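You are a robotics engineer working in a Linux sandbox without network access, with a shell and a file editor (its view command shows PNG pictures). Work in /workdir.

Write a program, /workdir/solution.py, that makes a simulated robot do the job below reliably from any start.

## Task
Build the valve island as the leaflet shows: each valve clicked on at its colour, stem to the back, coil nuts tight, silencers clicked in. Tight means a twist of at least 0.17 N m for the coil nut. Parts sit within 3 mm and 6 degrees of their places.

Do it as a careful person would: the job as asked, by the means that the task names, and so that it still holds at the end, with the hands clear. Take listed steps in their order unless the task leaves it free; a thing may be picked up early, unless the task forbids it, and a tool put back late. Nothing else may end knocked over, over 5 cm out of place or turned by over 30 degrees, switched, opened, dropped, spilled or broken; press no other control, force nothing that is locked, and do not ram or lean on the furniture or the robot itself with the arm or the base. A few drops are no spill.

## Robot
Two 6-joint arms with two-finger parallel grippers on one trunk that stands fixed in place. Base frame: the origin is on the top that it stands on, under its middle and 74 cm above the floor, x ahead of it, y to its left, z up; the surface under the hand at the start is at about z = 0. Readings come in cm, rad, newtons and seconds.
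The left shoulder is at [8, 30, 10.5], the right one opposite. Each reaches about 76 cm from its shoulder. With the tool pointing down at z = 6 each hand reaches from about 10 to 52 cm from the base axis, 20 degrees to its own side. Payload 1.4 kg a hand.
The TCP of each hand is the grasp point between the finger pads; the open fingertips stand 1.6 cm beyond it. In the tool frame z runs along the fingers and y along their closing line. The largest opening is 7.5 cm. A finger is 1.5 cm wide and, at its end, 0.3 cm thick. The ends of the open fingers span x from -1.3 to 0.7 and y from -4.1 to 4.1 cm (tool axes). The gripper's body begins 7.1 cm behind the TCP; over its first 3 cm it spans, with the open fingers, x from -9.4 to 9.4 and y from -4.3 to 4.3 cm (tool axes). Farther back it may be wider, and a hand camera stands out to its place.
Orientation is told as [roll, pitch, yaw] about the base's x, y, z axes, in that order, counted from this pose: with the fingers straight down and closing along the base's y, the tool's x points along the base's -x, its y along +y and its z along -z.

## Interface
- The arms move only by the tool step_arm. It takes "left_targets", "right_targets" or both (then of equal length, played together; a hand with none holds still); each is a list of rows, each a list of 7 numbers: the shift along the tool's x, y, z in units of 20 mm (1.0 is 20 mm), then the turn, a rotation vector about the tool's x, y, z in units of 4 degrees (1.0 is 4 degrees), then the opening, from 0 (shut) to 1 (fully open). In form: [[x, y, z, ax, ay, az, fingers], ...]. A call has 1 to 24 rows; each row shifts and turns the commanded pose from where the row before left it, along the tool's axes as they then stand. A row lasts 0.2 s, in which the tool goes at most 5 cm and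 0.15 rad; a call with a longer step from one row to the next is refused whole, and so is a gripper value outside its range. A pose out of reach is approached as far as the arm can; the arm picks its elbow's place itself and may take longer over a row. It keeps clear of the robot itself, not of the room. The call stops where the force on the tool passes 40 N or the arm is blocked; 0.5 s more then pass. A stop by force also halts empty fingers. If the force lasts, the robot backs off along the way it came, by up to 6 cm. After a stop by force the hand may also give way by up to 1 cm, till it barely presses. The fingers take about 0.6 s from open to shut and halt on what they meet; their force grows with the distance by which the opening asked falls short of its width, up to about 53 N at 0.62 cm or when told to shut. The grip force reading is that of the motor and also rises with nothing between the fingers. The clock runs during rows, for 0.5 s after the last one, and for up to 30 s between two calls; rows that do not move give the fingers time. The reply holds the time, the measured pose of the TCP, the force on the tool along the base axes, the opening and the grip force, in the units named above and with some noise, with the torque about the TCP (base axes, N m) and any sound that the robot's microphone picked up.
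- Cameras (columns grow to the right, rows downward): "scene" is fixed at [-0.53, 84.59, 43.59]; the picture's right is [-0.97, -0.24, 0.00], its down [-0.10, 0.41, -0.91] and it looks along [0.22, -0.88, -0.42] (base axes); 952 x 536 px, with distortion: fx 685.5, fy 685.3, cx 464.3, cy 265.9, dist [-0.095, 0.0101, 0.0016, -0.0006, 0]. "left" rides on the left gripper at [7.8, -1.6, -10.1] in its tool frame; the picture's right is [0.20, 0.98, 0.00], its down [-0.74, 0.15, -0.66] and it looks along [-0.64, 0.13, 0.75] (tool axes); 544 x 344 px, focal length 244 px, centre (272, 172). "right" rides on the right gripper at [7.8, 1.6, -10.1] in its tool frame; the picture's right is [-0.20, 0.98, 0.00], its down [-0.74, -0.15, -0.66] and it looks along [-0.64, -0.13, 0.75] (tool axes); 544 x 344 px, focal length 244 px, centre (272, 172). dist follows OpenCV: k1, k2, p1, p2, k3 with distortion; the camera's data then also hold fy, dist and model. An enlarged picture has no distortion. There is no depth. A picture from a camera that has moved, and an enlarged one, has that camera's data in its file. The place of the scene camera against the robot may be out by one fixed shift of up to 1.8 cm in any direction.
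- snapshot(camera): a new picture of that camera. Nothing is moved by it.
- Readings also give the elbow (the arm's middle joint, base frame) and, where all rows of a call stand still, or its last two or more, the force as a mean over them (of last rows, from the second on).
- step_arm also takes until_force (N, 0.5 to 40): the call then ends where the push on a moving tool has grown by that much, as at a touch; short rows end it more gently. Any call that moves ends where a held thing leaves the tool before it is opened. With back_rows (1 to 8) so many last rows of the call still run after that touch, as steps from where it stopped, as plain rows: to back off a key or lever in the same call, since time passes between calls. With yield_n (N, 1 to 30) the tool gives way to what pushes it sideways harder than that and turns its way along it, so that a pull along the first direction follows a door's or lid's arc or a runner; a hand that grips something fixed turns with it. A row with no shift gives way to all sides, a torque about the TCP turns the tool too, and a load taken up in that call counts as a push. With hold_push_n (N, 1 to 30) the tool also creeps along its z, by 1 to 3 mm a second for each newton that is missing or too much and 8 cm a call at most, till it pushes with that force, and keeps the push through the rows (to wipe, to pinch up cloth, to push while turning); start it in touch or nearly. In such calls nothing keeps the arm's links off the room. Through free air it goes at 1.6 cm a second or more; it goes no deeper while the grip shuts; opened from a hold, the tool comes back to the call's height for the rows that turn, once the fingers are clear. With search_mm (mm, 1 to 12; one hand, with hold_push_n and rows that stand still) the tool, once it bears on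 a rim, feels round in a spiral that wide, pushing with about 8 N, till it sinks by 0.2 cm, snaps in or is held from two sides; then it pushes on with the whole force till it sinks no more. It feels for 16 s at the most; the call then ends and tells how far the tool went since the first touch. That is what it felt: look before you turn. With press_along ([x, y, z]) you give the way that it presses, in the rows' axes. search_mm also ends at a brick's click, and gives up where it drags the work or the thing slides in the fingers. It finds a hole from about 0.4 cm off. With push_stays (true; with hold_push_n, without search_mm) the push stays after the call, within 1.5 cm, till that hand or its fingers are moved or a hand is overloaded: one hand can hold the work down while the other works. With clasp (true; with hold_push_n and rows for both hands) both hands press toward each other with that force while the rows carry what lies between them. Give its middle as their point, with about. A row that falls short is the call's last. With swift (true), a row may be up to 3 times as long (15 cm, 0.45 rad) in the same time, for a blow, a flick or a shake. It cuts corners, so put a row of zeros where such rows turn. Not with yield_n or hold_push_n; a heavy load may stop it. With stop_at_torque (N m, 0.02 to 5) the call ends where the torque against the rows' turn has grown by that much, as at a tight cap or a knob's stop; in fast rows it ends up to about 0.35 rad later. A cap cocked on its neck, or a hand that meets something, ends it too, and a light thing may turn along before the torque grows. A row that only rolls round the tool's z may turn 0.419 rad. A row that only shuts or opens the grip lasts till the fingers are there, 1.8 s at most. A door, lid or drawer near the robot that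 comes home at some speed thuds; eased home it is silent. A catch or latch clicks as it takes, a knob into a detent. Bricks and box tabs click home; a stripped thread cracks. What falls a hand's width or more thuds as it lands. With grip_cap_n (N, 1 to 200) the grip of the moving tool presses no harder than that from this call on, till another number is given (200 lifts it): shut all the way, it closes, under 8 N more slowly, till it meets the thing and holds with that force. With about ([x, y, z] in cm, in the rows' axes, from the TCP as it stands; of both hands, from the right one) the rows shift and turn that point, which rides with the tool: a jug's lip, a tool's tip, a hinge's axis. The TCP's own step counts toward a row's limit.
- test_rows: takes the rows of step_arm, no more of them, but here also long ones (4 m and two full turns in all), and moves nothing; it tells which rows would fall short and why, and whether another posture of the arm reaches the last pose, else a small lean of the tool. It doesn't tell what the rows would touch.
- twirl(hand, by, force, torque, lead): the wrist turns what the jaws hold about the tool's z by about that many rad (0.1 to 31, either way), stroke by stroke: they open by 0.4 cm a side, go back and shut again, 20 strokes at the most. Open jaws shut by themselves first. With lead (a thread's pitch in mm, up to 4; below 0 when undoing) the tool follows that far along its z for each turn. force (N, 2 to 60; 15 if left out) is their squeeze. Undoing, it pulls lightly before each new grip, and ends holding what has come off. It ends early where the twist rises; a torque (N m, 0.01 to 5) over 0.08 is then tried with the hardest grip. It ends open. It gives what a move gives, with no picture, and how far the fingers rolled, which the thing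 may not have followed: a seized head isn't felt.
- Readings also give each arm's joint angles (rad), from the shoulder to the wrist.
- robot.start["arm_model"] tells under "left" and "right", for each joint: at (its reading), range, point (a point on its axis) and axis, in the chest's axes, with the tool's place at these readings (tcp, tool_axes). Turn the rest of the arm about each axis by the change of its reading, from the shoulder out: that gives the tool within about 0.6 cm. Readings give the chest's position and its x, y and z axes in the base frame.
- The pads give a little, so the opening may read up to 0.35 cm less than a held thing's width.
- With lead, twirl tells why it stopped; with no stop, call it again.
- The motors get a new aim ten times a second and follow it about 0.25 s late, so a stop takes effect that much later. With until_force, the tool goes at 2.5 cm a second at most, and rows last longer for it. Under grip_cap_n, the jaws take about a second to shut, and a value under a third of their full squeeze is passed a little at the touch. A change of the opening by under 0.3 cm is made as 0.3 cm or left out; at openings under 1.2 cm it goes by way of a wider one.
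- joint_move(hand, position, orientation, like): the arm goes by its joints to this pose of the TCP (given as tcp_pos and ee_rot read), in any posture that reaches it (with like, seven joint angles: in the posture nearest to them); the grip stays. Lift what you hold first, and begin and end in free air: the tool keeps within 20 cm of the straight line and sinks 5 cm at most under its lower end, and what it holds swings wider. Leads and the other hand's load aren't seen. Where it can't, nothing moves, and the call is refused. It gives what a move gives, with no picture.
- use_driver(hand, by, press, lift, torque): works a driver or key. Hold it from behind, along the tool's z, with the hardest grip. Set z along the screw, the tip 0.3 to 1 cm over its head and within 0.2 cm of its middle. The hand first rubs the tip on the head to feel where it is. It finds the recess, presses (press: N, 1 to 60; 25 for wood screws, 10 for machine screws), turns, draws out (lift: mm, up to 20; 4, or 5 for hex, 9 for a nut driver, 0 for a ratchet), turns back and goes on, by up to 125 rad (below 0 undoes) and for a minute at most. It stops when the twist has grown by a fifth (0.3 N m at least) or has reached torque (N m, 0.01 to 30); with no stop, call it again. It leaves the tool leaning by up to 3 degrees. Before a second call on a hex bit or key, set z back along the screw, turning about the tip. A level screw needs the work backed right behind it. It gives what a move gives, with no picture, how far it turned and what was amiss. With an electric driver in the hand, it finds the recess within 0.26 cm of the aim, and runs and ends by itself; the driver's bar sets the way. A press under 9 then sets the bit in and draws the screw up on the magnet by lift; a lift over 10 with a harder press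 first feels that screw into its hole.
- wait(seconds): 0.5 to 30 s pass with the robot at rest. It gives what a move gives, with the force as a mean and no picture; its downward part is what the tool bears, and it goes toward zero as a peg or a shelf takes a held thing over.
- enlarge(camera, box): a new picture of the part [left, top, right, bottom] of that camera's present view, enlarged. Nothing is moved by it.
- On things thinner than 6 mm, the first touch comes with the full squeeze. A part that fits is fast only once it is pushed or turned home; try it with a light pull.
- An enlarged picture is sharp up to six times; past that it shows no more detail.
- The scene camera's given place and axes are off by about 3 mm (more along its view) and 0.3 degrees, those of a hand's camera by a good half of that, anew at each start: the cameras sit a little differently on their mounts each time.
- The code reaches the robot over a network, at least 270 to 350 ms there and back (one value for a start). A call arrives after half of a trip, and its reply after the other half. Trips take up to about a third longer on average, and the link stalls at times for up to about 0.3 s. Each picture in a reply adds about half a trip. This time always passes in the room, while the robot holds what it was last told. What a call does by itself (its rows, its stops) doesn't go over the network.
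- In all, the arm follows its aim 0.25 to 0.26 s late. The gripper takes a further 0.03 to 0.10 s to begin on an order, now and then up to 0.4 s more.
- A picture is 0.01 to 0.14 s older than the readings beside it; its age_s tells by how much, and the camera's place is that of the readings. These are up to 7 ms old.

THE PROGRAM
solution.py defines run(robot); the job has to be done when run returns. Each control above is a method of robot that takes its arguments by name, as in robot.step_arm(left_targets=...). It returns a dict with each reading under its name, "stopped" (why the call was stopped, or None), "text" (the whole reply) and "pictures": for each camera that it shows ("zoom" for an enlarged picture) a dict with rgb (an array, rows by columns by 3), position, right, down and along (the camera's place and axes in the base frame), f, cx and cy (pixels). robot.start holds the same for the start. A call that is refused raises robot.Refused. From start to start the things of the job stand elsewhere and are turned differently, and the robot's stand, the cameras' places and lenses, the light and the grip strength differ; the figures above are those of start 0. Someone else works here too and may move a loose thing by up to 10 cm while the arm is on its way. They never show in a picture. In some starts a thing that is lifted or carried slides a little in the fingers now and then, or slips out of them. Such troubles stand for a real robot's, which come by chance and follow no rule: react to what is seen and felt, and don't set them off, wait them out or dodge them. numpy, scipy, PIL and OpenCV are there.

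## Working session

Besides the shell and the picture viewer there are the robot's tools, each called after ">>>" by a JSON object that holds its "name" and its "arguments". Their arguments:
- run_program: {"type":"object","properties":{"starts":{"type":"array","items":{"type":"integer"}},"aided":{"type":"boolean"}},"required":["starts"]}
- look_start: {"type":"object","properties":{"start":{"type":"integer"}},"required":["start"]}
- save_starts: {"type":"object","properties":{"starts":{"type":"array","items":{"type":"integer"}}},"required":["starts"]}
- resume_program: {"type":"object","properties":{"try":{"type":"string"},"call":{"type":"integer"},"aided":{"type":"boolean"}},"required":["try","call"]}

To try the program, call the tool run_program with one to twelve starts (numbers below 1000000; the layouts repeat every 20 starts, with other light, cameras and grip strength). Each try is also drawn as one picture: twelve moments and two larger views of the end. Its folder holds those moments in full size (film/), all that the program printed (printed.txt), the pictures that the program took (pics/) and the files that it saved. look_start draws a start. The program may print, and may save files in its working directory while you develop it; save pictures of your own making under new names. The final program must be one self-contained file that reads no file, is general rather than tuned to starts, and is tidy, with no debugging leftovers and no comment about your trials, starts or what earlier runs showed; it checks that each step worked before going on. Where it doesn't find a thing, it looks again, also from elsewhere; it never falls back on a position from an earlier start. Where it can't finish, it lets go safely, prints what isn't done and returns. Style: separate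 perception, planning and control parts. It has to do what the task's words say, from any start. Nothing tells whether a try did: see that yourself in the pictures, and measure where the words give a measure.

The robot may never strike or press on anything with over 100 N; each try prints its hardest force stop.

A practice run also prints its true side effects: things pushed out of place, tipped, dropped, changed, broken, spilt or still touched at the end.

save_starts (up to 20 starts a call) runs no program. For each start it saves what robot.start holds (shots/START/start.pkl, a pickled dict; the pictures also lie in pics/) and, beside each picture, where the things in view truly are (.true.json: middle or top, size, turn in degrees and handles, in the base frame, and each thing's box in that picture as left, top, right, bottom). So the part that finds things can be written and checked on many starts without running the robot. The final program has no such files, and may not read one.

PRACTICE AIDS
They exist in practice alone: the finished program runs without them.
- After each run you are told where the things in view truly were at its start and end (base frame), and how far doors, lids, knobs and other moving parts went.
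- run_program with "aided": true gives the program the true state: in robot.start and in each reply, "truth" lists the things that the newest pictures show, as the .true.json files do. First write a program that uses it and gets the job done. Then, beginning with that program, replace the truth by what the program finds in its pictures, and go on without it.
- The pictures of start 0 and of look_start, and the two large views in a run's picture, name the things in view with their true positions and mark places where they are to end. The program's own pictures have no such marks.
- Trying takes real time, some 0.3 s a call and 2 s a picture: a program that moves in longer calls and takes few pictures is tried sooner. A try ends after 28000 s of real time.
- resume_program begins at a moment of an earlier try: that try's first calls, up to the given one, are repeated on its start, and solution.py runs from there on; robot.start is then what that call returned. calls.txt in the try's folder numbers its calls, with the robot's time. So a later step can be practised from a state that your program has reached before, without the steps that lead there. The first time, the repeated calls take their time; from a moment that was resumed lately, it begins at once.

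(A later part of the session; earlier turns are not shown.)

```bash
cd /workdir; wc -l src/*; cat src/h_control.py
```

```text
   296 src/a_geometry.py
   146 src/b_models.py
   246 src/c_vision.py
   211 src/d_detect.py
   312 src/e_scene.py
   179 src/f_kinematics.py
   438 src/g_planning.py
   197 src/h_control.py
   277 src/i_skills.py
   338 src/j_fitting.py
   108 src/k_job.py
  2748 total


# ======================================================================================
# Control: moving an arm whose joints are soft and have friction
# ======================================================================================

LET_GO = 1.5


class Trouble(Exception):
    """A step did not go as planned."""


class Friction:
    """How far each joint's aim leads it at rest: a bias, plus a band in the direction that it last moved."""

    BANDS = np.array([0.005, 0.016, 0.017, 0.018, 0.011, 0.013])

    def __init__(self):
        self.state = np.c_[np.zeros(6), self.BANDS]
        self.covariance = np.array([np.diag([0.3 * b, 0.3 * b]) ** 2 for b in self.BANDS])

    def lead(self, sides):
        return self.state[:, 0] + sides * self.state[:, 1]

    def side(self, lead):
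        return np.clip((lead - self.state[:, 0]) / self.state[:, 1], -1, 1)

    def learn(self, lead, sides, sliding, travel):
        for j, band in enumerate(self.BANDS):
            change = min(travel, 0.5) + 0.01
            P = self.covariance[j] + change * np.diag([0.4 * band, 0.2 * band]) ** 2
            row = np.array([1, sides[j]])
            miss = lead[j] - row @ self.state[j]
            if abs(sides[j]) == 1 and (sliding[j] or miss * sides[j] > 0):
                gain = P @ row / (row @ P @ row + 0.0007 ** 2)
                self.state[j] += gain * miss
                P = P - np.outer(gain, row @ P)
            self.state[j] = np.clip(self.state[j], (-3 * band, 0.4 * band), (3 * band, 2 * band))
            self.covariance[j] = P


class Arm:
    """One arm. Postures are readings of the joints; poses are true poses, as far as they are known."""

    def __init__(self, robot, hand, calibration):
        self.robot, self.hand, self.calibration = robot, hand, calibration
        self.chain, self.friction = calibration.chains[hand], Friction()
        self.opening, self.clicked, self.in_step = FULL_OPENING, False, True
        self.aim, self.trim = read_pose(robot.start, hand), np.eye(4)
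        self._read(robot.start)

    def _read(self, reply):
        self.reply = reply
        self.q = self.chain.backward(read_pose(reply, self.hand))
        self.width, self.twist = reply[self.hand + "_width"], reply[self.hand + "_torque"][2]
        self.clicked = self.clicked or "snap" in reply["text"] or "click" in reply["text"]

    @property
    def pose(self):
        return self.trim @ self.calibration.tool(self.hand, self.q)

    def posture(self, T):
        return self.calibration.leaning_posture(self.hand, inverse(self.trim) @ T)

    def trim_by(self, shot):
        """Takes the tool's pose from a shot, for as long as the hand stays near."""
        self.trim = shot.tool @ inverse(self.calibration.tool(self.hand, shot.q))

    def _rows(self, aims, opening):
        """The rows that lead from the commanded pose through others."""
        steps = [to_step(inverse(before) @ after) for before, after in zip([self.aim, *aims], aims)]
        return {self.hand + "_targets": [
            [*(step[:3] / 2).tolist(), *(step[3:] / (4 * DEG)).tolist(), opening / FULL_OPENING] for step in steps]}

    def _play(self, aims, **options):
        """Plays commanded poses, one row each."""
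        for first in range(0, len(aims), 24):
            part = aims[first:first + 24]
            reply = self.robot.step_arm(**self._rows(part, self.opening), **options)
            self._read(reply)
            self.aim = part[-1]
            if reply["stopped"] or "out of reach" in reply["text"]:
                self.aim, self.in_step = self.chain.forward(self.q), False
                if "would meet" in reply["text"]:
                    self.chain.barred.append(self.q)
                raise Trouble("the %s arm was stopped: %s" % (self.hand, reply["stopped"] or "out of reach"))

    def _test(self, aims):
        """Asks the robot whether commanded poses keep clear of itself, also once a grip is opened; notes any that does not."""
        aims = aims[::-1][::len(aims) // 24 + 1][::-1]
        rows = self._rows(aims, self.opening or min(FULL_OPENING, self.width + LET_GO))
        short = re.search(r"row (\d+): the arm would meet", self.robot.test_rows(**rows)["text"])
        if short:
            self.chain.barred.append(self.chain.backward(aims[int(short[1]) - 1]))
            raise Trouble("the %s arm would meet the robot" % self.hand)

    def get_in_step(self):
        """Makes the commanded pose known again, after a stop has changed it. The hand must be in free air."""
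        if not self.in_step:
            position, orientation, like = (self.reply[self.hand + name] for name in ("_tcp_pos", "_ee_rot", "_joint angles"))
            aim = read_pose(self.reply, self.hand)
            try:
                self._read(self.robot.joint_move(hand=self.hand, position=position, orientation=orientation, like=like))
            except self.robot.Refused:
                return
            self.aim, self.in_step = aim, True

    def _aims(self, postures):
        """Commanded poses for joint aims, with no step longer than a row may be."""
        aims = [self.aim]
        for T in self.chain.forward(np.clip(postures, self.chain.limits[:, 0] + 0.003, self.chain.limits[:, 1] - 0.003)):
            distance, angle = separation(aims[-1], T)
            count = int(max(distance / 4.6, angle / 0.14)) + 1
            aims += [between(aims[-1], T, k / count) for k in range(1, count + 1)]
        return aims[1:]

    def follow(self, path, speed, rest=0, free=True, test=False):
        """Goes through postures at a speed in cm a row, with the aims leading by the joints' friction.

        Rest is a number of still rows at the end; free tells that the hand touches nothing; test has the way tried first.
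        """
        start, lead = self.q, self.chain.backward(self.aim) - self.q
        path = eased(self.chain, np.vstack([start, path]), speed)
        sides, anchor, aims = 0.7 * self.friction.side(lead), start, []
        for q in path:
            moving = np.abs(q - anchor) > 0.0006
            sides, anchor = np.where(moving, np.sign(q - anchor), sides), np.where(moving, q, anchor)
            aims.append(q + self.friction.lead(sides))
        aims = self._aims(np.array(aims))
        if test:
            self._test(aims)
        self._play(aims + aims[-1:] * rest)
        if free and self.in_step:
            travel = np.abs(np.diff(np.vstack([start, path]), axis=0)).sum(0)
            sliding = ((self.q - start) * sides > 0.001) | (travel > 0.1)
            self.friction.learn(self.chain.backward(self.aim) - self.q, sides, sliding, travel.max())

    def line(self, T, speed=1.5, **options):
        """Goes straight to a pose."""
        start = self.pose
        self.follow(self.posture([between(start, T, s) for s in np.linspace(0, 1, 7)[1:]]), speed, **options)

    def hop(self, shift):
        """Goes a short way in a single row, which can lead out of a posture that the robot does not allow."""
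        aims = [shifted(self.aim, shift)] * 2
        self._test(aims)
        self._play(aims)

    def settle(self, T, within, tries, vertical=0.3):
        """Works the tool to a pose that is near, in pulses that just overcome the joints' friction.

        A miss in height counts by the share that vertical gives.
        """
        for _ in range(tries):
            start, error, way = self.q, self.posture(T) - self.q, T[:3, 3] - self.pose[:3, 3]
            if np.linalg.norm(way * (1, 1, vertical)) < within and np.abs(error[3:]).max() < 0.012:
                return
            slope = self.chain.slope(start, np.zeros(3))
            error[3:] *= np.abs(error[3:]) > 0.008
            error[:3] = np.linalg.solve(slope[:3].T, way - error[3:] @ slope[3:])
            error[:3] *= np.abs(error[:3]) * np.linalg.norm(slope[:3], axis=1) > 0.02
            sides = np.sign(error)
            pulse = start + 0.7 * error + self.friction.lead(sides)
            self._play(self._aims(np.array([pulse] * 3 + [start + error + self.friction.lead(0)])))
            self.friction.learn(pulse - self.q, sides, (self.q - start) * sides > 0.001, 0.03)

    def press(self, T, force, point, rows=4):
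        """Aims at a pose, and beyond it so far that a point of the tool presses with a force."""
        q = self.posture(T)
        push = self.chain.wind_up(q, force, point)
        aim = q + push + self.friction.lead(np.clip(push / 0.005, -1, 1))
        aims = self._aims(np.linspace(self.chain.backward(self.aim), aim, rows + 1)[1:])
        self._play(aims + aims[-1:])

    def relax(self):
        """Lets the joints' aims rest where the joints are."""
        aims = np.linspace(self.chain.backward(self.aim), self.q + self.friction.lead(0), 4)[1:]
        self._play(self._aims(aims))

    def fingers(self, opening, force=None):
        self.opening = float(np.clip(opening, 0, FULL_OPENING))
        options = {} if force is None else {"grip_cap_n": force}
        self._play([self.aim] * 2, **options)


def eased(chain, path, speed):
    """Postures along a path, one a row, that start and end gently."""
    share = np.linspace(0, len(path) - 1, 8 * len(path))
    fine = np.array([np.interp(share, np.arange(len(path)), column) for column in path.T]).T
    steps = np.maximum(np.linalg.norm(np.diff(chain.forward(fine)[:, :3, 3], axis=0), axis=1),
                       25 * np.linalg.norm(np.diff(fine, axis=0), axis=1))
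    along = np.r_[0, np.cumsum(steps + 1e-9)]
    count = int(along[-1] / speed) + min(4, 1 + int(2 * along[-1] / speed))
    pace = np.minimum(np.minimum(np.arange(count) + 1.5, count - np.arange(count)), 4)
    marks = np.cumsum(pace) / pace.sum() * along[-1]
    return np.array([np.interp(marks, along, column) for column in fine.T]).T
```

```bash
cd /workdir; cat src/g_planning.py
```

```text
# ======================================================================================
# Planning: room for the hand, routes, viewpoints, and grasps with the regrasps between them
# ======================================================================================

PARKED = np.array([-0.8, -0.15, 1.55, 1.35, 1.57, 0.8])
READY = np.array([0.0, -0.1, 1.7, 1.35, 1.57, 0.0])
ROUTE_CLEARANCE, JOINT_MARGIN = 1.5, 0.06
LEAST_GAP, OVERLAP, REGRASP_COST = 0.7, 0.7, 2.5
NUT_GRIP, STROKE_STEP = 0.5, 0.05


def carried(poses, points):
    """Points of a body at each of many poses."""
    return points @ poses[..., :3, :3].swapaxes(-1, -2) + poses[..., None, :3, 3]


def balls(points, radius):
    """Rows of x, y, z and radius."""
    return np.c_[points, np.full(len(points), radius)]


@functools.lru_cache
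def hand_balls(hand, opening):
    """Balls that cover a hand, in the tool's frame."""
    parts = [balls(PALM.solids[0].skin(1.6), 0.5), balls([(-4.4, 0, z) for z in (-11, -14, -17)], 3.6)]
    lens = np.array([8.5, -1.8 if hand == "left" else 1.8, -10.9])
    parts += [balls([lens, lens - 1.5 * Z], 2.1), balls(np.linspace((-1.4, 0, -12), lens, 8), 1.1)]
    for sign, finger in FINGERS.items():
        tip, blade, root = finger.solids
        for points, radius in ((np.vstack([tip.corners, tip.skin(0.55)]), 0.0), (blade.skin(1.1), 0.25), (root.skin(1.5), 0.4)):
            parts.append(balls(points + Y * sign * opening / 2, radius))
    return np.vstack(parts)


class Room:
    """How much room a hand has among the things of the scene and the robot's own body."""

    def __init__(self, scene, hand, postures, without=None):
        self.scene, self.hand, self.calibration = scene, hand, scene.calibration
        self.chain = self.calibration.chains[hand]
        fixed = [(TRUNK, np.eye(4))] + [(ARM_BASE, frame(chain.base)) for chain in self.calibration.chains.values()]
        self.bodies = [(shape, inverse(pose)) for shape, pose in scene.bodies(without) + fixed]
        other = HANDS[1 - HANDS.index(hand)]
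        chain, q = self.calibration.chains[other], postures[other]
        shoulder, elbow, fore, wrist = chain.joints(q)
        self.robot = np.vstack([balls(np.linspace(shoulder, elbow, 7), 5.0), balls(np.linspace(elbow, fore, 7), 8.0),
                                balls([wrist, *moved(chain.forward(q), [(-4, 0, -7), (0, 0, -2), (7, 0, -11)])], 6.5),
                                balls(np.linspace(0 * Z, (-8.4, 0, 30), 9), 5.9),
                                *(balls(c.base + np.linspace((0, -8, 3.5), (0, 8, 3.5), 5), 4.8) for c in (chain, self.chain))])

    def at_points(self, points, radii=0.0):
        """Distances of points, or of balls, from everything but the table; they count up to 3 cm."""
        room = np.full(len(points), 3.0) + radii
        if self.scene.manifold_shape is not None:
            room = np.minimum(room, self.scene.clutter.distance(points) - 0.2)
        for shape, into in self.bodies:
            local = moved(into, points)
            close = np.maximum(shape.low - local, local - shape.high).max(1) < room
            if close.any():
                room[close] = np.minimum(room[close], shape.distance(local[close]))
        return room - radii

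    def around(self, q, opening, load=None):
        """For each posture, the hand's distance from things, its height above the table and its distance from the robot."""
        cover = hand_balls(self.hand, round(opening, 1))
        if load is not None:
            cover = np.vstack([cover, balls(load, 0.1)])
        points, radii = carried(self.calibration.tool(self.hand, q), cover[:, :3]), cover[:, 3]
        things = self.at_points(points.reshape(-1, 3), np.tile(radii, len(q))).reshape(len(q), -1).min(1)
        joints = self.chain.joints(q)
        wrist = np.stack([joints[:, 2], joints[:, 3], joints[:, 3] + self.chain.wrist_axes(q)[:, :, 0] * 5], axis=1)
        things = np.minimum(things, self.at_points(wrist.reshape(-1, 3), 4.0).reshape(-1, 3).min(1))
        some = (radii > 1) | (np.arange(len(radii)) % 4 == 0)
        some[ConvexHull(cover[:, :3]).vertices] = True
        robot = self._from_robot(q, np.concatenate([points[:, some], wrist], axis=1), np.r_[radii[some], 4.5, 3.5, 3.8])
        return np.array([things, (points[..., 2] - radii).min(1), robot])

    def _from_robot(self, q, points, radii):
        """For each posture, the distance of its balls from the robot, and from postures that the robot has barred."""
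        joints = self.chain.joints(q)
        upper_arm = np.linspace(joints[:, 0], joints[:, 1], 7, axis=1)
        middles = np.concatenate([upper_arm, np.broadcast_to(self.robot[:, :3], (len(q), len(self.robot), 3))], axis=1)
        gaps = np.linalg.norm(points[:, :, None] - middles[:, None], axis=3) - np.r_[[4.6] * 7, self.robot[:, 3]]
        barred = [12 * np.abs(q - posture).max(1) - 2 for posture in self.chain.barred]
        return np.min([(gaps.min(2) - radii).min(1), *barred], axis=0)

    def clearance(self, q, opening):
        return self.around(np.atleast_2d(q), opening).min(0)

    def joint_margin(self, tools, rise):
        """How far the joints stay from their limits at tool poses, and on rising from them."""
        return np.minimum(*(self.chain.margin(self.calibration.posture(self.hand, frame(Z * up) @ tools)) for up in (0, rise)))

    def _raised(self, q, up, back):
        T = self.chain.forward(q)
        q = self.chain.backward(shifted(T, up * Z - back * unit((T[:3, 3] - self.chain.base) * (1, 1, 0))))
        return np.clip(q, self.chain.limits[:, 0] + 0.04, self.chain.limits[:, 1] - 0.04)

    def _spare(self, path, opening, load):
        """The least room that is to spare on a path; near its ends less is asked for."""
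        q = np.vstack([np.linspace(a, b, 2 + int(np.abs(b - a).max() / 0.04)) for a, b in zip(path, path[1:])])
        room = self.around(q, opening, load)
        along = np.r_[0, np.cumsum(np.linalg.norm(np.diff(self.chain.forward(q)[:, :3, 3], axis=0), axis=1))]
        asked = np.minimum(room[:, :1] + 0.2 * along, room[:, -1:] + 0.2 * (along[-1] - along)) - 0.25
        return (room - np.minimum(asked, ROUTE_CLEARANCE)).min()

    def route(self, start, end, opening, load=None):
        """Postures that lead clear of everything from one posture to another, or None."""
        lifts = [(0, 0), (3, 0), (6, 0), (9, 0), (13, 0), (3, 5), (8, 5), (13, 8), (18, 12)]
        firsts, lasts = ([self._raised(q, *lift) for lift in lifts] for q in (start, end))
        paths = [np.array([start, a, b, end]) for a in firsts for b in lasts]
        paths.sort(key=lambda path: np.linalg.norm(np.diff(path[:, :4], axis=0), axis=1).sum())
        paths += [np.array([start, a, READY, b, end]) for a in firsts[2::2] for b in lasts[2::2]]
        best = (-0.8, None)
        for path in paths:
            spare = self._spare(path, opening, load)
            if spare >= 0:
                return path[1:]
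            best = max(best, (spare, path[1:]), key=lambda pair: pair[0])
        return best[1]

    def viewpoint(self, q_now, points, distance, random, normals=None, opening=0.4):
        """A posture from which the camera sees points well, from the side of their normals. Returns its worth too."""
        count, mount = 3000, self.calibration.mount(self.hand)
        yaw, pitch, roll = random.uniform((-math.pi, -0.6, -0.4), (math.pi, 0.6, 0.4), (count, 3)).T
        tools = np.tile(np.eye(4), (count, 1, 1))
        tools[:, :3, :3] = about(2, yaw) @ about(1, pitch) @ about(0, roll) @ TOOL_DOWN
        sights = np.c_[random.uniform((-0.4, -0.5), (0.4, -0.25), (count, 2)), np.ones(count)]
        sights *= distance * random.uniform(0.85, 1.3, (count, 1)) / np.linalg.norm(sights, axis=1, keepdims=True)
        tools[:, :3, 3] = points.mean(0) - (tools[:, :3, :3] @ moved(mount, sights)[..., None])[..., 0]
        q = self.calibration.posture(self.hand, tools)
        reached = (self.chain.margin(q) > JOINT_MARGIN) & (tools[:, 2, 3] > 5)
        q, tools = q[reached], tools[reached]
        offsets = points - (tools @ mount)[:, None, :3, 3]
        local, ranges = offsets @ (tools @ mount)[:, :3, :3], np.linalg.norm(offsets, axis=2)
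        rays = offsets / ranges[..., None]
        worth = (np.abs(local[..., :2]) < local[..., 2:] * (1.05, 0.66)).all(2) * distance / ranges
        if normals is None:
            worth = worth * ramp(-rays[..., 2], 0.3, 0.8) * (1 - 0.3 * ramp(-rays[..., 2], 0.9, 0.97))
        else:
            worth = worth * ramp(-(rays * normals).sum(2), 0.2, 0.5)
        effort = 0.04 * np.abs(q - q_now).sum(1)
        best = (0.0, None)
        for i in np.argsort(effort - worth.mean(1))[:80]:
            if worth[i].mean() - effort[i] > best[0] and self.clearance(q[i], opening)[0] > 2:
                bodies = hand_bodies(tools[i], opening) + self.scene.bodies()
                seen = cast(bodies, (tools[i] @ mount)[:3, 3], rays[i])[0] > ranges[i] - 0.3
                best = max(best, ((worth[i] * seen).mean() - effort[i], q[i]), key=lambda pair: pair[0])
        return best


@functools.lru_cache
def grasps_of(kind):
    """All grasps of a kind of part: the tool's pose in the part's frame, the width gripped, and a cost."""
    poses, widths, costs = [], [], []
    for point, axis, width, depths, aside, cost in kind.pinches:
        hand = hand_balls("left", round(width + LEAST_GAP, 1))
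        endwise = axis[2] != 0
        closings = (axis,) if kind.round and not endwise else (axis, -axis)
        steps = range(1 if kind.round and endwise else 48)
        for closing, step, depth, side in itertools.product(closings, steps, depths, sorted({-aside, 0, aside})):
            z = rotation(axis * step * 7.5 * DEG) @ (X if endwise else -Z)
            x = np.cross(closing, z)
            T = frame(point + (depth - FINGER_TIP) * z + side * x, np.c_[x, closing, z])
            if (kind.shape.distance(moved(T, hand[:, :3])) - hand[:, 3]).min() > 0.2:
                poses.append(T)
                widths.append(width)
                costs.append(cost + 0.5 * (1 - depth / max(depths)) + 0.6 * (side != 0) + 6 * max(0, OVERLAP - depth - point[2]))
    return np.array(poses), np.array(widths), np.array(costs)


class Place:
    """Somewhere that a part may be, and how far the hand must be able to rise there; a seat has its y on the manifold."""

    def __init__(self, pose, rise, y=None):
        self.pose, self.rise, self.y, self.final = pose, rise, y, y is not None


def rise_over(kind, pose):
    """How far the hand must rise for its fingertips to clear a part."""
    return np.ptp(moved(pose, kind.shape.corners)[:, 2]) + 1.5


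class Move:
    """One carry: which hand takes which part with what tool pose and width, and where the part goes."""

    def __init__(self, part, hand, tool, width, place, put, cost):
        self.part, self.hand, self.tool, self.width = part, hand, tool, width
        self.place, self.put, self.cost = place, put, cost


class Carrying:
    """Plans how one part gets to one of its goals, if need be by way of free spots on the table.

    A node is one hand in one grasp with the part at one place. Nodes are costed roughly in bulk, and checked
    for room only when the cheapest chain of carries uses them. The slant is a further cost on the directions of
    the tool's axes, which brings about other grasps than those that have led to trouble.
    """

    def __init__(self, scene, part, goals, slant, spots=(), width=None):
        self.scene, self.part = scene, part
        self.grasps, self.widths, self.grasp_costs = grasps_of(part.kind)
        if part.grip is not None:
            self.grasps = np.concatenate([self.grasps, inverse(part.grip)[None]])
            self.widths, self.grasp_costs = np.r_[self.widths, width], np.r_[self.grasp_costs, 1.0]
        self.rooms = {hand: Room(scene, hand, dict.fromkeys(HANDS, PARKED), part) for hand in HANDS}
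        self.places, self.nodes = [], []
        self._add([Place(part.pose, rise_over(part.kind, part.pose))])
        self._add(goals)
        for rest, period in part.kind.rests[part.kind is SILENCER:part.kind.usual] if len(spots) else ():
            yaws = np.arange(0, FULL, 20 * DEG) if period else [0.0]
            rise = rise_over(part.kind, rest)
            self._add([Place(frame(spot, about(2, yaw)) @ rest, rise) for spot in spots for yaw in yaws])
        self.place, self.hand, self.grasp, self.tool, self.cost = (np.concatenate(a) for a in zip(*self.nodes))
        self.key = self.hand * len(self.grasps) + self.grasp
        self.cost += (self.tool[:, :3, :3] * slant).sum((1, 2)) + np.linalg.norm(slant, axis=0).sum()
        self.final = np.array([place.final for place in self.places])[self.place]
        self.checked = np.zeros(len(self.cost), bool)

    def _add(self, places):
        """Adds the nodes of places that differ only by a shift and a yaw."""
        first, final, kind = len(self.places), places[0].final, self.part.kind
        self.places += places
        local = (kind.alike[:, None] @ self.grasps).reshape(-1, 4, 4)
        grasp = np.tile(np.arange(len(self.grasps)), len(kind.alike))
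        tools = places[0].pose @ local
        cover = hand_balls("left", 3.0)
        lowest = (tools[:, 2, :3] @ cover[:, :3].T + tools[:, 2, 3:] - cover[:, 3]).min(1)
        tilt = np.arccos(np.clip(-tools[:, 2, 2], -1, 1))
        keep = (lowest > 0.04) & (np.abs(tools[:, 2, 1]) < (0.2 if first else 0.45)) & (tilt < (kind.seat.tilt if final else 1.05))
        cost = (self.grasp_costs[grasp] + (1.5 if final else 0.6) * tilt + 3 * np.abs(tools[:, 2, 1]))[keep]
        tools = np.array([place.pose for place in places])[:, None] @ local[keep]
        if final:
            cost = cost + 0.3 * (1 + tools[..., 0, 0]) + 2 * np.maximum(0, -tools[..., 2, 0] - 0.35)
        for number, hand in enumerate(HANDS):
            margin = self.rooms[hand].joint_margin(tools, places[0].rise)
            place, index = np.nonzero(margin > JOINT_MARGIN)
            self.nodes.append((first + place, np.full(len(place), number), grasp[keep][index], tools[place, index],
                               (cost + 3 * np.maximum(0, 0.25 - margin))[place, index]))

    def _check(self, node):
        hand, place = HANDS[self.hand[node]], self.places[self.place[node]]
        room, tool = self.rooms[hand], self.tool[node]
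        q = self.scene.calibration.posture(hand, [tool, shifted(tool, place.rise * Z)])
        things, table, robot = room.around(q, self.widths[self.grasp[node]] + LEAST_GAP).min(1)
        if self.place[node] and not place.final:
            things = min(things, room.at_points(moved(place.pose, self.part.kind.shape.skin)).min() - 1)
        self.checked[node] = True
        self.cost[node] += np.maximum(0, (0.7 - things, 0.25 - table, 2.5 - robot)) @ (2.5, 4, 1.2)
        if things < 0.1 or robot < -0.7:
            self.cost[node] = np.inf

    def _cheapest(self, held):
        """The nodes of the cheapest chain: take, put, take, put and so on; a held part is not taken first."""
        start, between_ = self.place == 0, (self.place > 0) & ~self.final
        putting = np.where(self.final, self.cost, np.inf)
        for _ in range(4):
            onward = np.full(2 * len(self.grasps), np.inf)
            np.minimum.at(onward, self.key, putting)
            taking = self.cost + onward[self.key]
            leaving = np.full(len(self.places), np.inf)
            np.minimum.at(leaving, self.place, taking)
            putting = np.where(between_, self.cost + REGRASP_COST + leaving[self.place], putting)
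        choice, chain = np.where(start, taking, np.inf) if held is None else np.where(held, putting, np.inf), []
        if not np.isfinite(choice.min(initial=np.inf)):
            return np.inf, []
        total = choice.min()
        while not (chain and self.final[chain[-1]]):
            chain.append(node := int(choice.argmin()))
            if (len(chain) + (held is not None)) % 2:
                choice = np.where(self.key == self.key[node], putting, np.inf)
            else:
                choice = np.where(self.place == self.place[node], taking, np.inf)
        return total, chain

    def _solve(self, held=None):
        for _ in range(600):
            total, chain = self._cheapest(held)
            if self.checked[chain].all():
                return total, chain
            for node in chain:
                if not self.checked[node]:
                    self._check(node)
        return np.inf, []

    def first_move(self):
        for node in np.flatnonzero(self.place == 0):
            self._check(node)
        total, chain = self._solve()
        return self._move(*chain[:2], total) if chain else None

    def move_of_held(self, hand):
        """Where the part goes next from the grip that a hand has on it."""
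        total, chain = self._solve(self.key == (HANDS.index(hand) + 1) * len(self.grasps) - 1)
        return self._move(chain[0], chain[0], total) if chain else None

    def _move(self, take, put, total):
        return Move(self.part, HANDS[self.hand[take]], self.tool[take], self.widths[self.grasp[take]],
                    self.places[self.place[put]], self.tool[put], total)


def free_spots(scene, part, random, count=14):
    """Spots of bare table, well spread, where a part can be set down and taken again."""
    x, y = np.meshgrid(np.arange(11.0, 44, 1.5), scene.manifold[1, 3] + np.arange(-27.0, 27, 1.5))
    spots = np.c_[x.ravel(), y.ravel(), np.zeros(x.size)]
    room = Room(scene, HANDS[0], dict.fromkeys(HANDS, PARKED), part)
    ring = np.vstack([about(2, np.arange(8) * math.pi / 4) @ X * radius for radius in (1.5, 4)]) + Z * 0.5
    spots = spots[room.at_points((spots[:, None] + ring).reshape(-1, 3)).reshape(len(spots), -1).min(1) > 1.5]
    chosen = list(spots[random.permutation(len(spots))[:1]])
    while 0 < len(chosen) < min(count, len(spots)):
        chosen.append(spots[np.linalg.norm(spots[:, None] - chosen, axis=2).min(1).argmax()])
    return chosen


def plan_move(scene, parts, goals, random, variety):
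    """The first carry of the cheapest way to bring one of the parts to one of the goals, or None."""
    def cheapest(moves):
        return min(filter(None, moves), key=lambda move: move.cost, default=None)

    slant = random.normal(0, 0.15, (3, 3)) * variety
    direct = cheapest(Carrying(scene, part, goals, slant).first_move() for part in parts)
    if direct and direct.cost < REGRASP_COST + 2:
        return direct
    return cheapest(Carrying(scene, part, goals, slant, free_spots(scene, part, random)).first_move() for part in parts)


def plan_held(scene, part, hand, width, goals, random):
    """The carry for a part that is in a hand already, or None."""
    return Carrying(scene, part, goals, np.zeros((3, 3)), free_spots(scene, part, random), width).move_of_held(hand)


def plan_lay_down(scene, part, hand, tool, random):
    """A carry that lays a held part on the nearest bare table just as it hangs, or None."""
    room, pose = Room(scene, hand, dict.fromkeys(HANDS, PARKED)), tool @ part.grip
    lowest = min(moved(pose, part.kind.shape.corners)[:, 2].min(), tool[2, 3] - FINGER_TIP)
    for shift in sorted(free_spots(scene, part, random, 40) - np.r_[pose[:2, 3], lowest], key=np.linalg.norm):
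        put = shifted(tool, shift)
        q = scene.calibration.posture(hand, put)
        if room.joint_margin(put, 4) > 0 and room.around(q[None], FULL_OPENING)[::2].min() > 0:
            return Move(part, hand, tool, None, Place(shifted(pose, shift), rise_over(part.kind, pose)), put, 0)
    return None


def adapted(scene, move):
    """A move with its end made to suit the grip that the hand truly has, or None if it then lacks room."""
    put = nearest_tool(move.part.kind, move.place.pose, move.part.grip, move.put)
    room = Room(scene, move.hand, dict.fromkeys(HANDS, PARKED))
    clearances = room.around(scene.calibration.posture(move.hand, put)[None], move.width + LEAST_GAP)[:, 0]
    if room.joint_margin(put, move.place.rise) < JOINT_MARGIN / 3 or (clearances < (-0.1, -0.35, -0.9)).any():
        return None
    return Move(move.part, move.hand, move.tool, move.width, move.place, put, move.cost)


def seat_pose(scene, kind, y, above=0.0):
    return scene.manifold @ kind.seated(y, above)


def seat_of(scene, kind, y):
    """Where a part is let go at a station or port; the place's rise takes it just clear of what it goes over."""
    return Place(seat_pose(scene, kind, y, kind.seat.drop), kind.seat.entry - kind.seat.drop + 1.0, y)


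def nearest_tool(kind, pose, grip, near):
    """The tool pose that has a held part at a pose: of those that are alike, the nearest to another."""
    if kind.round:
        R = (inverse(pose) @ near @ grip)[:3, :3]
        return pose @ turned(Z * math.atan2(R[1, 0] - R[0, 1], R[0, 0] + R[1, 1])) @ inverse(grip)
    return min(pose @ kind.alike @ inverse(grip), key=lambda tool: separation(tool, near)[1])


def upright_tools(pose, tip, yaws):
    """Tool poses that point down along a pose's z, with the fingertips at a height above its origin."""
    return np.array([pose @ frame(Z * (tip + FINGER_TIP), about(2, yaw) @ TOOL_DOWN) for yaw in yaws])


def turnable(scene, hand, tools):
    """Which tool poses a hand can take, leaning by no more than a grip on a nut allows."""
    calibration, chain = scene.calibration, scene.calibration.chains[hand]
    q = calibration.leaning_posture(hand, tools)
    upright = (calibration.tool(hand, q)[:, :3, 2] * tools[:, :3, 2]).sum(1) > math.cos(3.5 * DEG)
    return upright & (chain.margin(q) > 0.02) & (np.abs(q[:, 5]) < chain.limits[5, 1] - 0.12)


def plan_strokes(scene, y):
    """The hand for the nut at a station, and the yaws, clockwise, of its longest stroke. The nearer hand is steadier."""
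    seat, yaws, choices = seat_pose(scene, NUT, y), np.arange(FULL, -FULL, -STROKE_STEP), []
    for hand, chain in scene.calibration.chains.items():
        runs, count = ndimage.label(turnable(scene, hand, upright_tools(seat, NUT_GRIP, yaws)))
        stroke = max((yaws[runs == n + 1] for n in range(count)), key=len, default=yaws[:0])
        choices.append((min(len(stroke), 40) - 0.5 * np.linalg.norm(seat[:3, 3] - chain.base), hand, stroke))
    return max(choices, key=lambda choice: choice[0])[1:]


def plan_first_stroke(scene, hand, y, tool):
    """Tool poses that turn a held nut clockwise about its stem, by up to half a turn."""
    seat = seat_pose(scene, NUT, y)
    tools = seat @ np.array([turned(-Z * angle) for angle in np.arange(0, HALF, STROKE_STEP)]) @ inverse(seat) @ tool
    return tools[:max(1, np.cumprod(turnable(scene, hand, tools)).sum())]


def plan_nut_entry(scene, move):
    """The tool's pose for putting a held nut on: with room for a first stroke, and a view from the front or back."""
    seat, room = move.place.pose, Room(scene, move.hand, dict.fromkeys(HANDS, PARKED))
    tools = seat @ NUT.alike @ inverse(seat) @ move.put
    strokes = np.array([len(plan_first_stroke(scene, move.hand, move.place.y, tool)) for tool in tools]) * STROKE_STEP
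    worth = np.minimum(strokes, 1.6) + np.abs(tools[:, 0, 0]) - 0.2 * tools[:, 0, 0]
    return tools[np.argmax(worth + 40 * np.minimum(room.joint_margin(tools, move.place.rise), JOINT_MARGIN))]


def plan_upright(scene, part, tip, opening, yaw_step):
    """The hand and tool pose that best bring the fingertips down to a height on a part at its seat."""
    tools, choices = upright_tools(seat_pose(scene, part.kind, part.seat), tip, np.arange(0, FULL, yaw_step)), []
    for hand in HANDS:
        room = Room(scene, hand, dict.fromkeys(HANDS, PARKED), part)
        worth = np.minimum(room.joint_margin(tools, 5), 0.3 * room.clearance(scene.calibration.posture(hand, tools), opening))
        choices += [(min(w, 0.25) - 0.03 * T[0, 0], hand, T) for w, T in zip(worth, tools) if w > 0.02]
    return max(choices, key=lambda choice: choice[0], default=(0, None, None))[1:]


def search_places(scene, near):
    """Places to look at for a missing part: round where it was last, then all over the table; with the search's centre."""
    around = [] if near is None else [(near * (1, 1, 0) + 9 * way, near) for way in (0 * X, Y, -Y, X, -X)]
    return around + [(moved(scene.manifold, (x, y, 0)), None) for y in (0, 20, -20, 33, -33) for x in (15, -7)]


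def manifold_views(scene, hand):
    """Postures high over the manifold, much like those in which the hand will work on it; or facing it from afar."""
    chain, side = scene.calibration.chains[hand], 1 if hand == "left" else -1
    tools = [scene.manifold @ frame((x, side * y, 15), about(2, side * yaw) @ TOOL_DOWN)
             for x, y, yaw in ((-2, 9, 0.5), (-2, 0, 0), (-3, -6, -0.5))]
    views = [q for q in chain.backward(np.array(tools)) if chain.margin(q) > 0.02]
    x, y, _ = scene.manifold[:3, 3] - chain.base
    if math.hypot(x, y) > 35:
        waist = chain.signs[0] * math.atan2(y, x)
        views += [np.array([waist + 0.2 * turn, 0.3, 1.4, 1.3, 1.57, turn]) for turn in (0, 0.3, 0.6)]
    return views[:3]
```

```bash
cd /workdir; cat src/i_skills.py
```

```text
# ======================================================================================
# Control: looking, travelling, taking and setting down
# ======================================================================================

SURVEY = np.array([[0.5, -0.3, 1.9, 1.4, 2.3, -1.8], [0.5, 0, 1.7, 1.3, 1.1, 1.8], [0.2, 0, 1.7, 1.3, 0.9, 1.6],
                   [0, -0.3, 1.9, 1.4, 1.2, 1.3], [-0.5, 0, 1.5, 1.3, 1.3, 1.3], [-0.6, -0.1, 1.7, 1.4, 1.1, 1.8]])
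RISEN = np.array([0, 0, 1.55, 1.35, 1.57, 0])
TRAVEL_SPEED, SHUT, EMPTY, SLIPPED = 3.5, 0.4, 0.6, 0.45
FIRM_GRIP, SOFT_GRIP = 200, 14


class Worker:
    """The two arms with their cameras. One arm works at a time; the other is parked."""

    def __init__(self, robot):
        self.robot, self.calibration = robot, Calibration(robot.start)
        self.scene, self.random = Scene(self.calibration), np.random.default_rng(0)
        self.arms = {hand: Arm(robot, hand, self.calibration) for hand in HANDS}
        self.lenses = {hand: lens_of(robot.start["pictures"][hand]) for hand in HANDS}
        self.arm, self.balance, self.held = self.arms[HANDS[0]], {}, None

    def room(self, without=None):
        return Room(self.scene, self.arm.hand, {hand: arm.q for hand, arm in self.arms.items()}, without)

    def shoot(self, points=None):
        """Takes a picture; if points are given, one that is enlarged round them."""
        hand = self.arm.hand
        if points is None:
            picture = self.robot.snapshot(camera=hand)["pictures"][hand]
        else:
            box = zoom_box(self.lenses[hand], moved(inverse(self.calibration.camera(hand, self.arm.q)), points))
            picture = self.robot.enlarge(camera=hand, box=box)["pictures"]["zoom"]
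        shot = Shot(picture, hand, self.arm.width, self.calibration, self.balance.get(hand))
        if points is None:
            self.balance[hand] = shot.view.balance
        keep(shot, picture)  #dev
        return shot

    def use(self, hand):
        if hand != self.arm.hand:
            self.park()
            self.arm = self.arms[hand]

    def park(self):
        if np.abs(self.arm.q - PARKED).max() > 0.1:
            self.travel(PARKED)

    def travel(self, q, opening=None):
        """Takes the arm to a posture by a free route. The fingers change their opening on the way if they are clear."""
        arm, room = self.arm, self.room()
        load = None if self.held is None else moved(self.held.grip, self.held.kind.shape.skin)
        arm.get_in_step()
        arm.trim = np.eye(4)
        path = room.route(arm.q, q, max(arm.width, opening or 0), load)
        if path is None:
            arm.chain.barred.append(q)
            raise Trouble("no free route")
        if opening is not None and room.around(arm.q[None], opening)[0, 0] > 0.6:
            arm.opening = opening
        arm.follow(path, TRAVEL_SPEED, rest=1, test=True)
        if opening not in (None, arm.opening):
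            arm.fingers(opening)

    def hover(self, hand, tool, rise, opening=None):
        """Takes a hand to a height above a tool pose."""
        self.use(hand)
        self.travel(self.calibration.leaning_posture(hand, shifted(tool, rise * Z)), opening)

    def rise(self, height):
        self.arm.line(shifted(self.arm.pose, height * Z), 1.0, rest=1, free=False)

    def look_at(self, points, distance, normals=None):
        """Takes a picture of points from the best viewpoint of either hand. Returns None if there is none."""
        views = []
        for hand, arm in self.arms.items():
            room = Room(self.scene, hand, dict.fromkeys(HANDS, PARKED))
            views.append((*room.viewpoint(arm.q, points, distance, self.random, normals), hand))
        _, q, hand = max(views, key=lambda view: view[0])
        if q is None:
            return None
        self.use(hand)
        self.travel(q, SHUT)
        shot = self.shoot()
        self.scene.sight_manifold(shot)
        return shot

    def _tour(self, postures, via):
        """Takes a picture in each posture; the arm comes and goes by way of another, and ends parked."""
        self.arm.opening = SHUT
        self.arm.get_in_step()
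        self.arm.follow(via[None], TRAVEL_SPEED)
        for q in postures:
            self.arm.follow(q[None], TRAVEL_SPEED, rest=1)
            yield self.shoot()
        self.arm.follow(np.array([via, PARKED]), TRAVEL_SPEED)

    def survey(self, jitter, hands):
        """Looks over the table with both hands, calibrates at least so many of them on the manifold and finds the parts."""
        scene, shots = self.scene, {}
        for hand, self.arm in self.arms.items():
            shots[hand] = list(self._tour(SURVEY + jitter * self.random.uniform(-1, 1, SURVEY.shape), RISEN))
        found = [hand for hand in HANDS if scene.find_manifold(shots[hand])]
        if not found:
            raise Trouble("the manifold was not found")
        for shot in sum((shots[hand] for hand in found), []):
            if shot.sighted is None:
                scene.sight_manifold(shot)
        for hand in sorted(HANDS, key=found.count):
            self.arm = self.arms[hand]
            for shot in self._tour(manifold_views(scene, hand), READY):
                shots[hand].append(shot)
                if hand in found:
                    scene.sight_manifold(shot)
                elif scene.find_manifold([shot]):
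                    found.append(hand)
        if len(found) < hands:
            raise Trouble("the manifold was not seen by both hands")
        shots = sum((shots[hand] for hand in found), [])
        log("survey", found, [s.sighted is not None for s in shots])  #dev
        scene.take_stock(shots)

    def find(self, kind):
        """Looks for a part that is missing, from ever new places."""
        scene, missing, shots = self.scene, self.scene.missing(kind), []
        near, fallen = scene.last_seen.pop(kind, (None, False))
        for place, centre in search_places(scene, near):
            shot = self.look_at(place + CROSS * (7, 7, 0), 25)
            if shot is not None:
                shots = [shot] + shots[:2]
                scene.search(shots, [kind], centre, fallen)
                log("find", kind.name, place, missing, scene.missing(kind))  #dev
                if scene.missing(kind) < missing:
                    scene.carve(shots)
                    return
        scene.last_seen[kind] = (near, True)
        raise Trouble("a %s was not found" % kind.name)

    def look_round(self, parts):
        """Looks again at parts and at the room round them, from two places each."""
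        for part in parts:
            shots = [self.look_at(part.middle + CROSS * (4, 4, 0), 20, np.array([unit(Z + way)])) for way in (
                self.random.uniform(-1, 1, 3) * (1, 1, 0) * np.array([[1], [-1]]))]
            self.scene.search(list(filter(None, shots)))
            self.scene.carve(filter(None, shots))
            self.locate(part)

    def read_label(self, coil):
        """Looks at the sides of a coil until it is plain which of them has the label."""
        for _ in range(6):
            if coil.label_known:
                return
            sides = coil.pose @ spins(4)[coil.label >= min(-1.5, coil.label.max() - 1.2)]
            shot = self.look_at((sides @ (-1.41, 0, COIL_HEIGHT / 2, 1))[:, :3], 15, -sides[:, :3, 0])
            if shot is not None:
                self.locate(coil)
            log("label", coil.label, math.degrees(math.atan2(coil.pose[1, 0], coil.pose[0, 0])) - 90, truth_of(coil))  #dev
        if not coil.label_known:
            raise Trouble("the label of a coil was not found")

    def locate(self, part):
        """Finds the pose of a part that lies under the hand."""
        shape = part.kind.shape
        shot = self.shoot(moved(part.pose, shape.middle + (shape.reach + 1.5) * CROSS))
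        others = self.scene.surroundings(shot, part)
        fit = fit_part(shot, shape, part.pose, resting_doubt(part.pose, 0.4, 6 * DEG), others)
        if part.mishaps or fit.quality < GOOD_PART:
            leaning = fit_leaning(shot, part.kind, part.pose, others)
            log("leaning %.2f %.2f" % (fit.quality, leaning.quality), to_step(leaning.pose @ inverse(fit.pose))[3:] / DEG)  #dev
            fit = leaning if leaning.quality > max(fit.quality, GOOD_PART) + 0.08 else fit
        show(shot, fit, part.kind.name)  #dev
        if fit.quality < GOOD_PART:
            log("locate failed %.2f %.2f" % (fit.quality, fit.share), part.middle, truth_of(part))  #dev
            self.scene.forget(part, part.middle, part.mishaps > 0)
            raise Trouble("the %s is not where it was" % part.kind.name)
        part.pose, part.quality = fit.pose, fit.quality
        if part.kind is COIL:
            part.weigh_label(shot, others)

    def _opening(self, part, tool, width):
        """The widest opening for which there is room round a grasp."""
        room, q = self.room(part), self.calibration.posture(self.arm.hand, tool)[None]
        openings = np.minimum(width + np.array([2.0, 1.5, 1.1, LEAST_GAP]), FULL_OPENING)
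        return next((opening for opening in openings if room.around(q, opening)[0, 0] > 0.35), openings[-1])

    def take(self, move):
        """Goes over a part, makes sure of where it is, grips it and lifts it."""
        self.use(move.hand)
        arm, part = self.arm, move.part
        rise, grasp = rise_over(part.kind, part.pose), inverse(part.pose) @ move.tool
        self.hover(move.hand, move.tool, rise, self._opening(part, move.tool, move.width))
        self.locate(part)
        tool = nearest_tool(part.kind, part.pose, inverse(grasp), move.tool)
        log("take", part.kind.name, move.hand, "shift", (tool - move.tool)[:3, 3], "tilt %d" % math.degrees(math.acos(-tool[2, 2])), "open %.1f" % arm.opening, "q %.2f" % part.quality, truth_of(part), "->", move.place.y)  #dev
        if separation(tool, move.tool)[0] > 0.8 or separation(tool, move.tool)[1] > 12 * DEG:
            raise Trouble("the %s has moved" % part.kind.name)
        arm.line(shifted(tool, rise * Z), test=True)
        arm.line(tool, 1.0, rest=1, test=True)
        arm.settle(tool, 0.15, tries=3)
        overlap = moved(part.pose, part.kind.shape.corners)[:, 2].max() - moved(tool, FINGER_TIP * Z)[2]
        sink = max(0, OVERLAP - 0.1 - overlap) + 0.15 * min(part.mishaps, 2)
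        if sink > 0:
            arm.line(shifted(tool, -sink * Z), 0.3, rest=1, free=False)
        miss = (arm.pose - tool)[:3, 3]  #dev
        arm.fingers(0, SOFT_GRIP if part.kind is GASKET else FIRM_GRIP)
        log("  at grasp", miss, "width", arm.width, move.width, arm.reply[arm.hand + "_grasp_force"])  #dev
        if abs(arm.width - move.width + 0.1) > 0.4:
            part.mishaps += 1
            raise Trouble("the %s was not gripped well" % part.kind.name)
        part.grip, part.width, self.held = inverse(grasp), arm.width, part
        self.rise(rise)
        self.see_grip()

    def see_grip(self, shot=None):
        """Measures how the held part sits in the fingers."""
        part = self.held
        if abs(self.arm.width - part.width) > SLIPPED:
            raise Trouble("the %s has slipped" % part.kind.name)
        shot = shot or self.shoot(moved(self.arm.pose @ part.grip, part.kind.shape.middle + 1.3 * part.kind.shape.reach * CROSS))
        part.grip = self.scene.fit_held(shot, part)

    def release(self, pose, rise, seat=None):
        """Lets go of the held part, which then lies at a pose or on a seat, and rises."""
        arm, part = self.arm, self.held
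        arm.relax()
        arm.fingers(min(self._opening(part, arm.pose, arm.width), arm.width + LET_GO))
        part.pose, part.seat, part.grip, self.held = pose, seat, None, None
        self.rise(rise)

    def set_down(self, move):
        self.hover(move.hand, move.put, move.place.rise)
        self.see_grip()
        tool = nearest_tool(self.held.kind, move.place.pose, self.held.grip, move.put)
        self.arm.line(shifted(tool, -0.15 * Z), 0.8, rest=1, free=False, test=True)
        self.release(move.place.pose, move.place.rise)

    def lay_down(self):
        """Gets rid of the held part without dropping it."""
        move = plan_lay_down(self.scene, self.held, self.arm.hand, self.arm.pose, self.random)
        if move is None:
            raise Trouble("there is no room to lay the %s down" % self.held.kind.name)
        self.set_down(move)
        self.scene.forget(move.part, move.part.middle, True)

    def recover(self):
        """After trouble: notes a part that has slipped, frees empty fingers and gets into free air."""
        arm, part = self.arm, self.held
        if part is not None:
            arm.fingers(0)
            if arm.width < EMPTY:
                self.held = None
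                self.scene.forget(part, moved(arm.pose @ part.grip, part.kind.body), True)
        elif arm.opening < SHUT:
            arm.fingers(arm.width + 1.2)
        if self.room().clearance(arm.q, arm.width)[0] < 0.8:
            self._back_off()
        arm.get_in_step()
        if self.held is not None and abs(arm.width - part.width) > SLIPPED:
            part.grip, part.width = self.scene.fit_slid(self.shoot(), part), arm.width
            self.lay_down()
        elif self.held is not None:
            self.see_grip()

    def _back_off(self):
        """Rises into free air; in one hop, and also to a side, if the robot itself is in the way."""
        arm, room = self.arm, self.room()
        least = min(0, room.joint_margin(arm.pose, 0))
        if room.joint_margin(arm.pose, 3.5) >= least:
            with contextlib.suppress(Trouble):
                arm.line(shifted(arm.pose, 3.5 * Z), 1.0, rest=1, free=False, test=True)
                return
        for shift in 3.5 * Z + 2.5 * np.array([0 * X, X, -X, Y, -Y]):
            if room.joint_margin(shifted(arm.pose, shift), 0) >= least:
                with contextlib.suppress(Trouble):
                    arm.hop(shift)
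                    return
```

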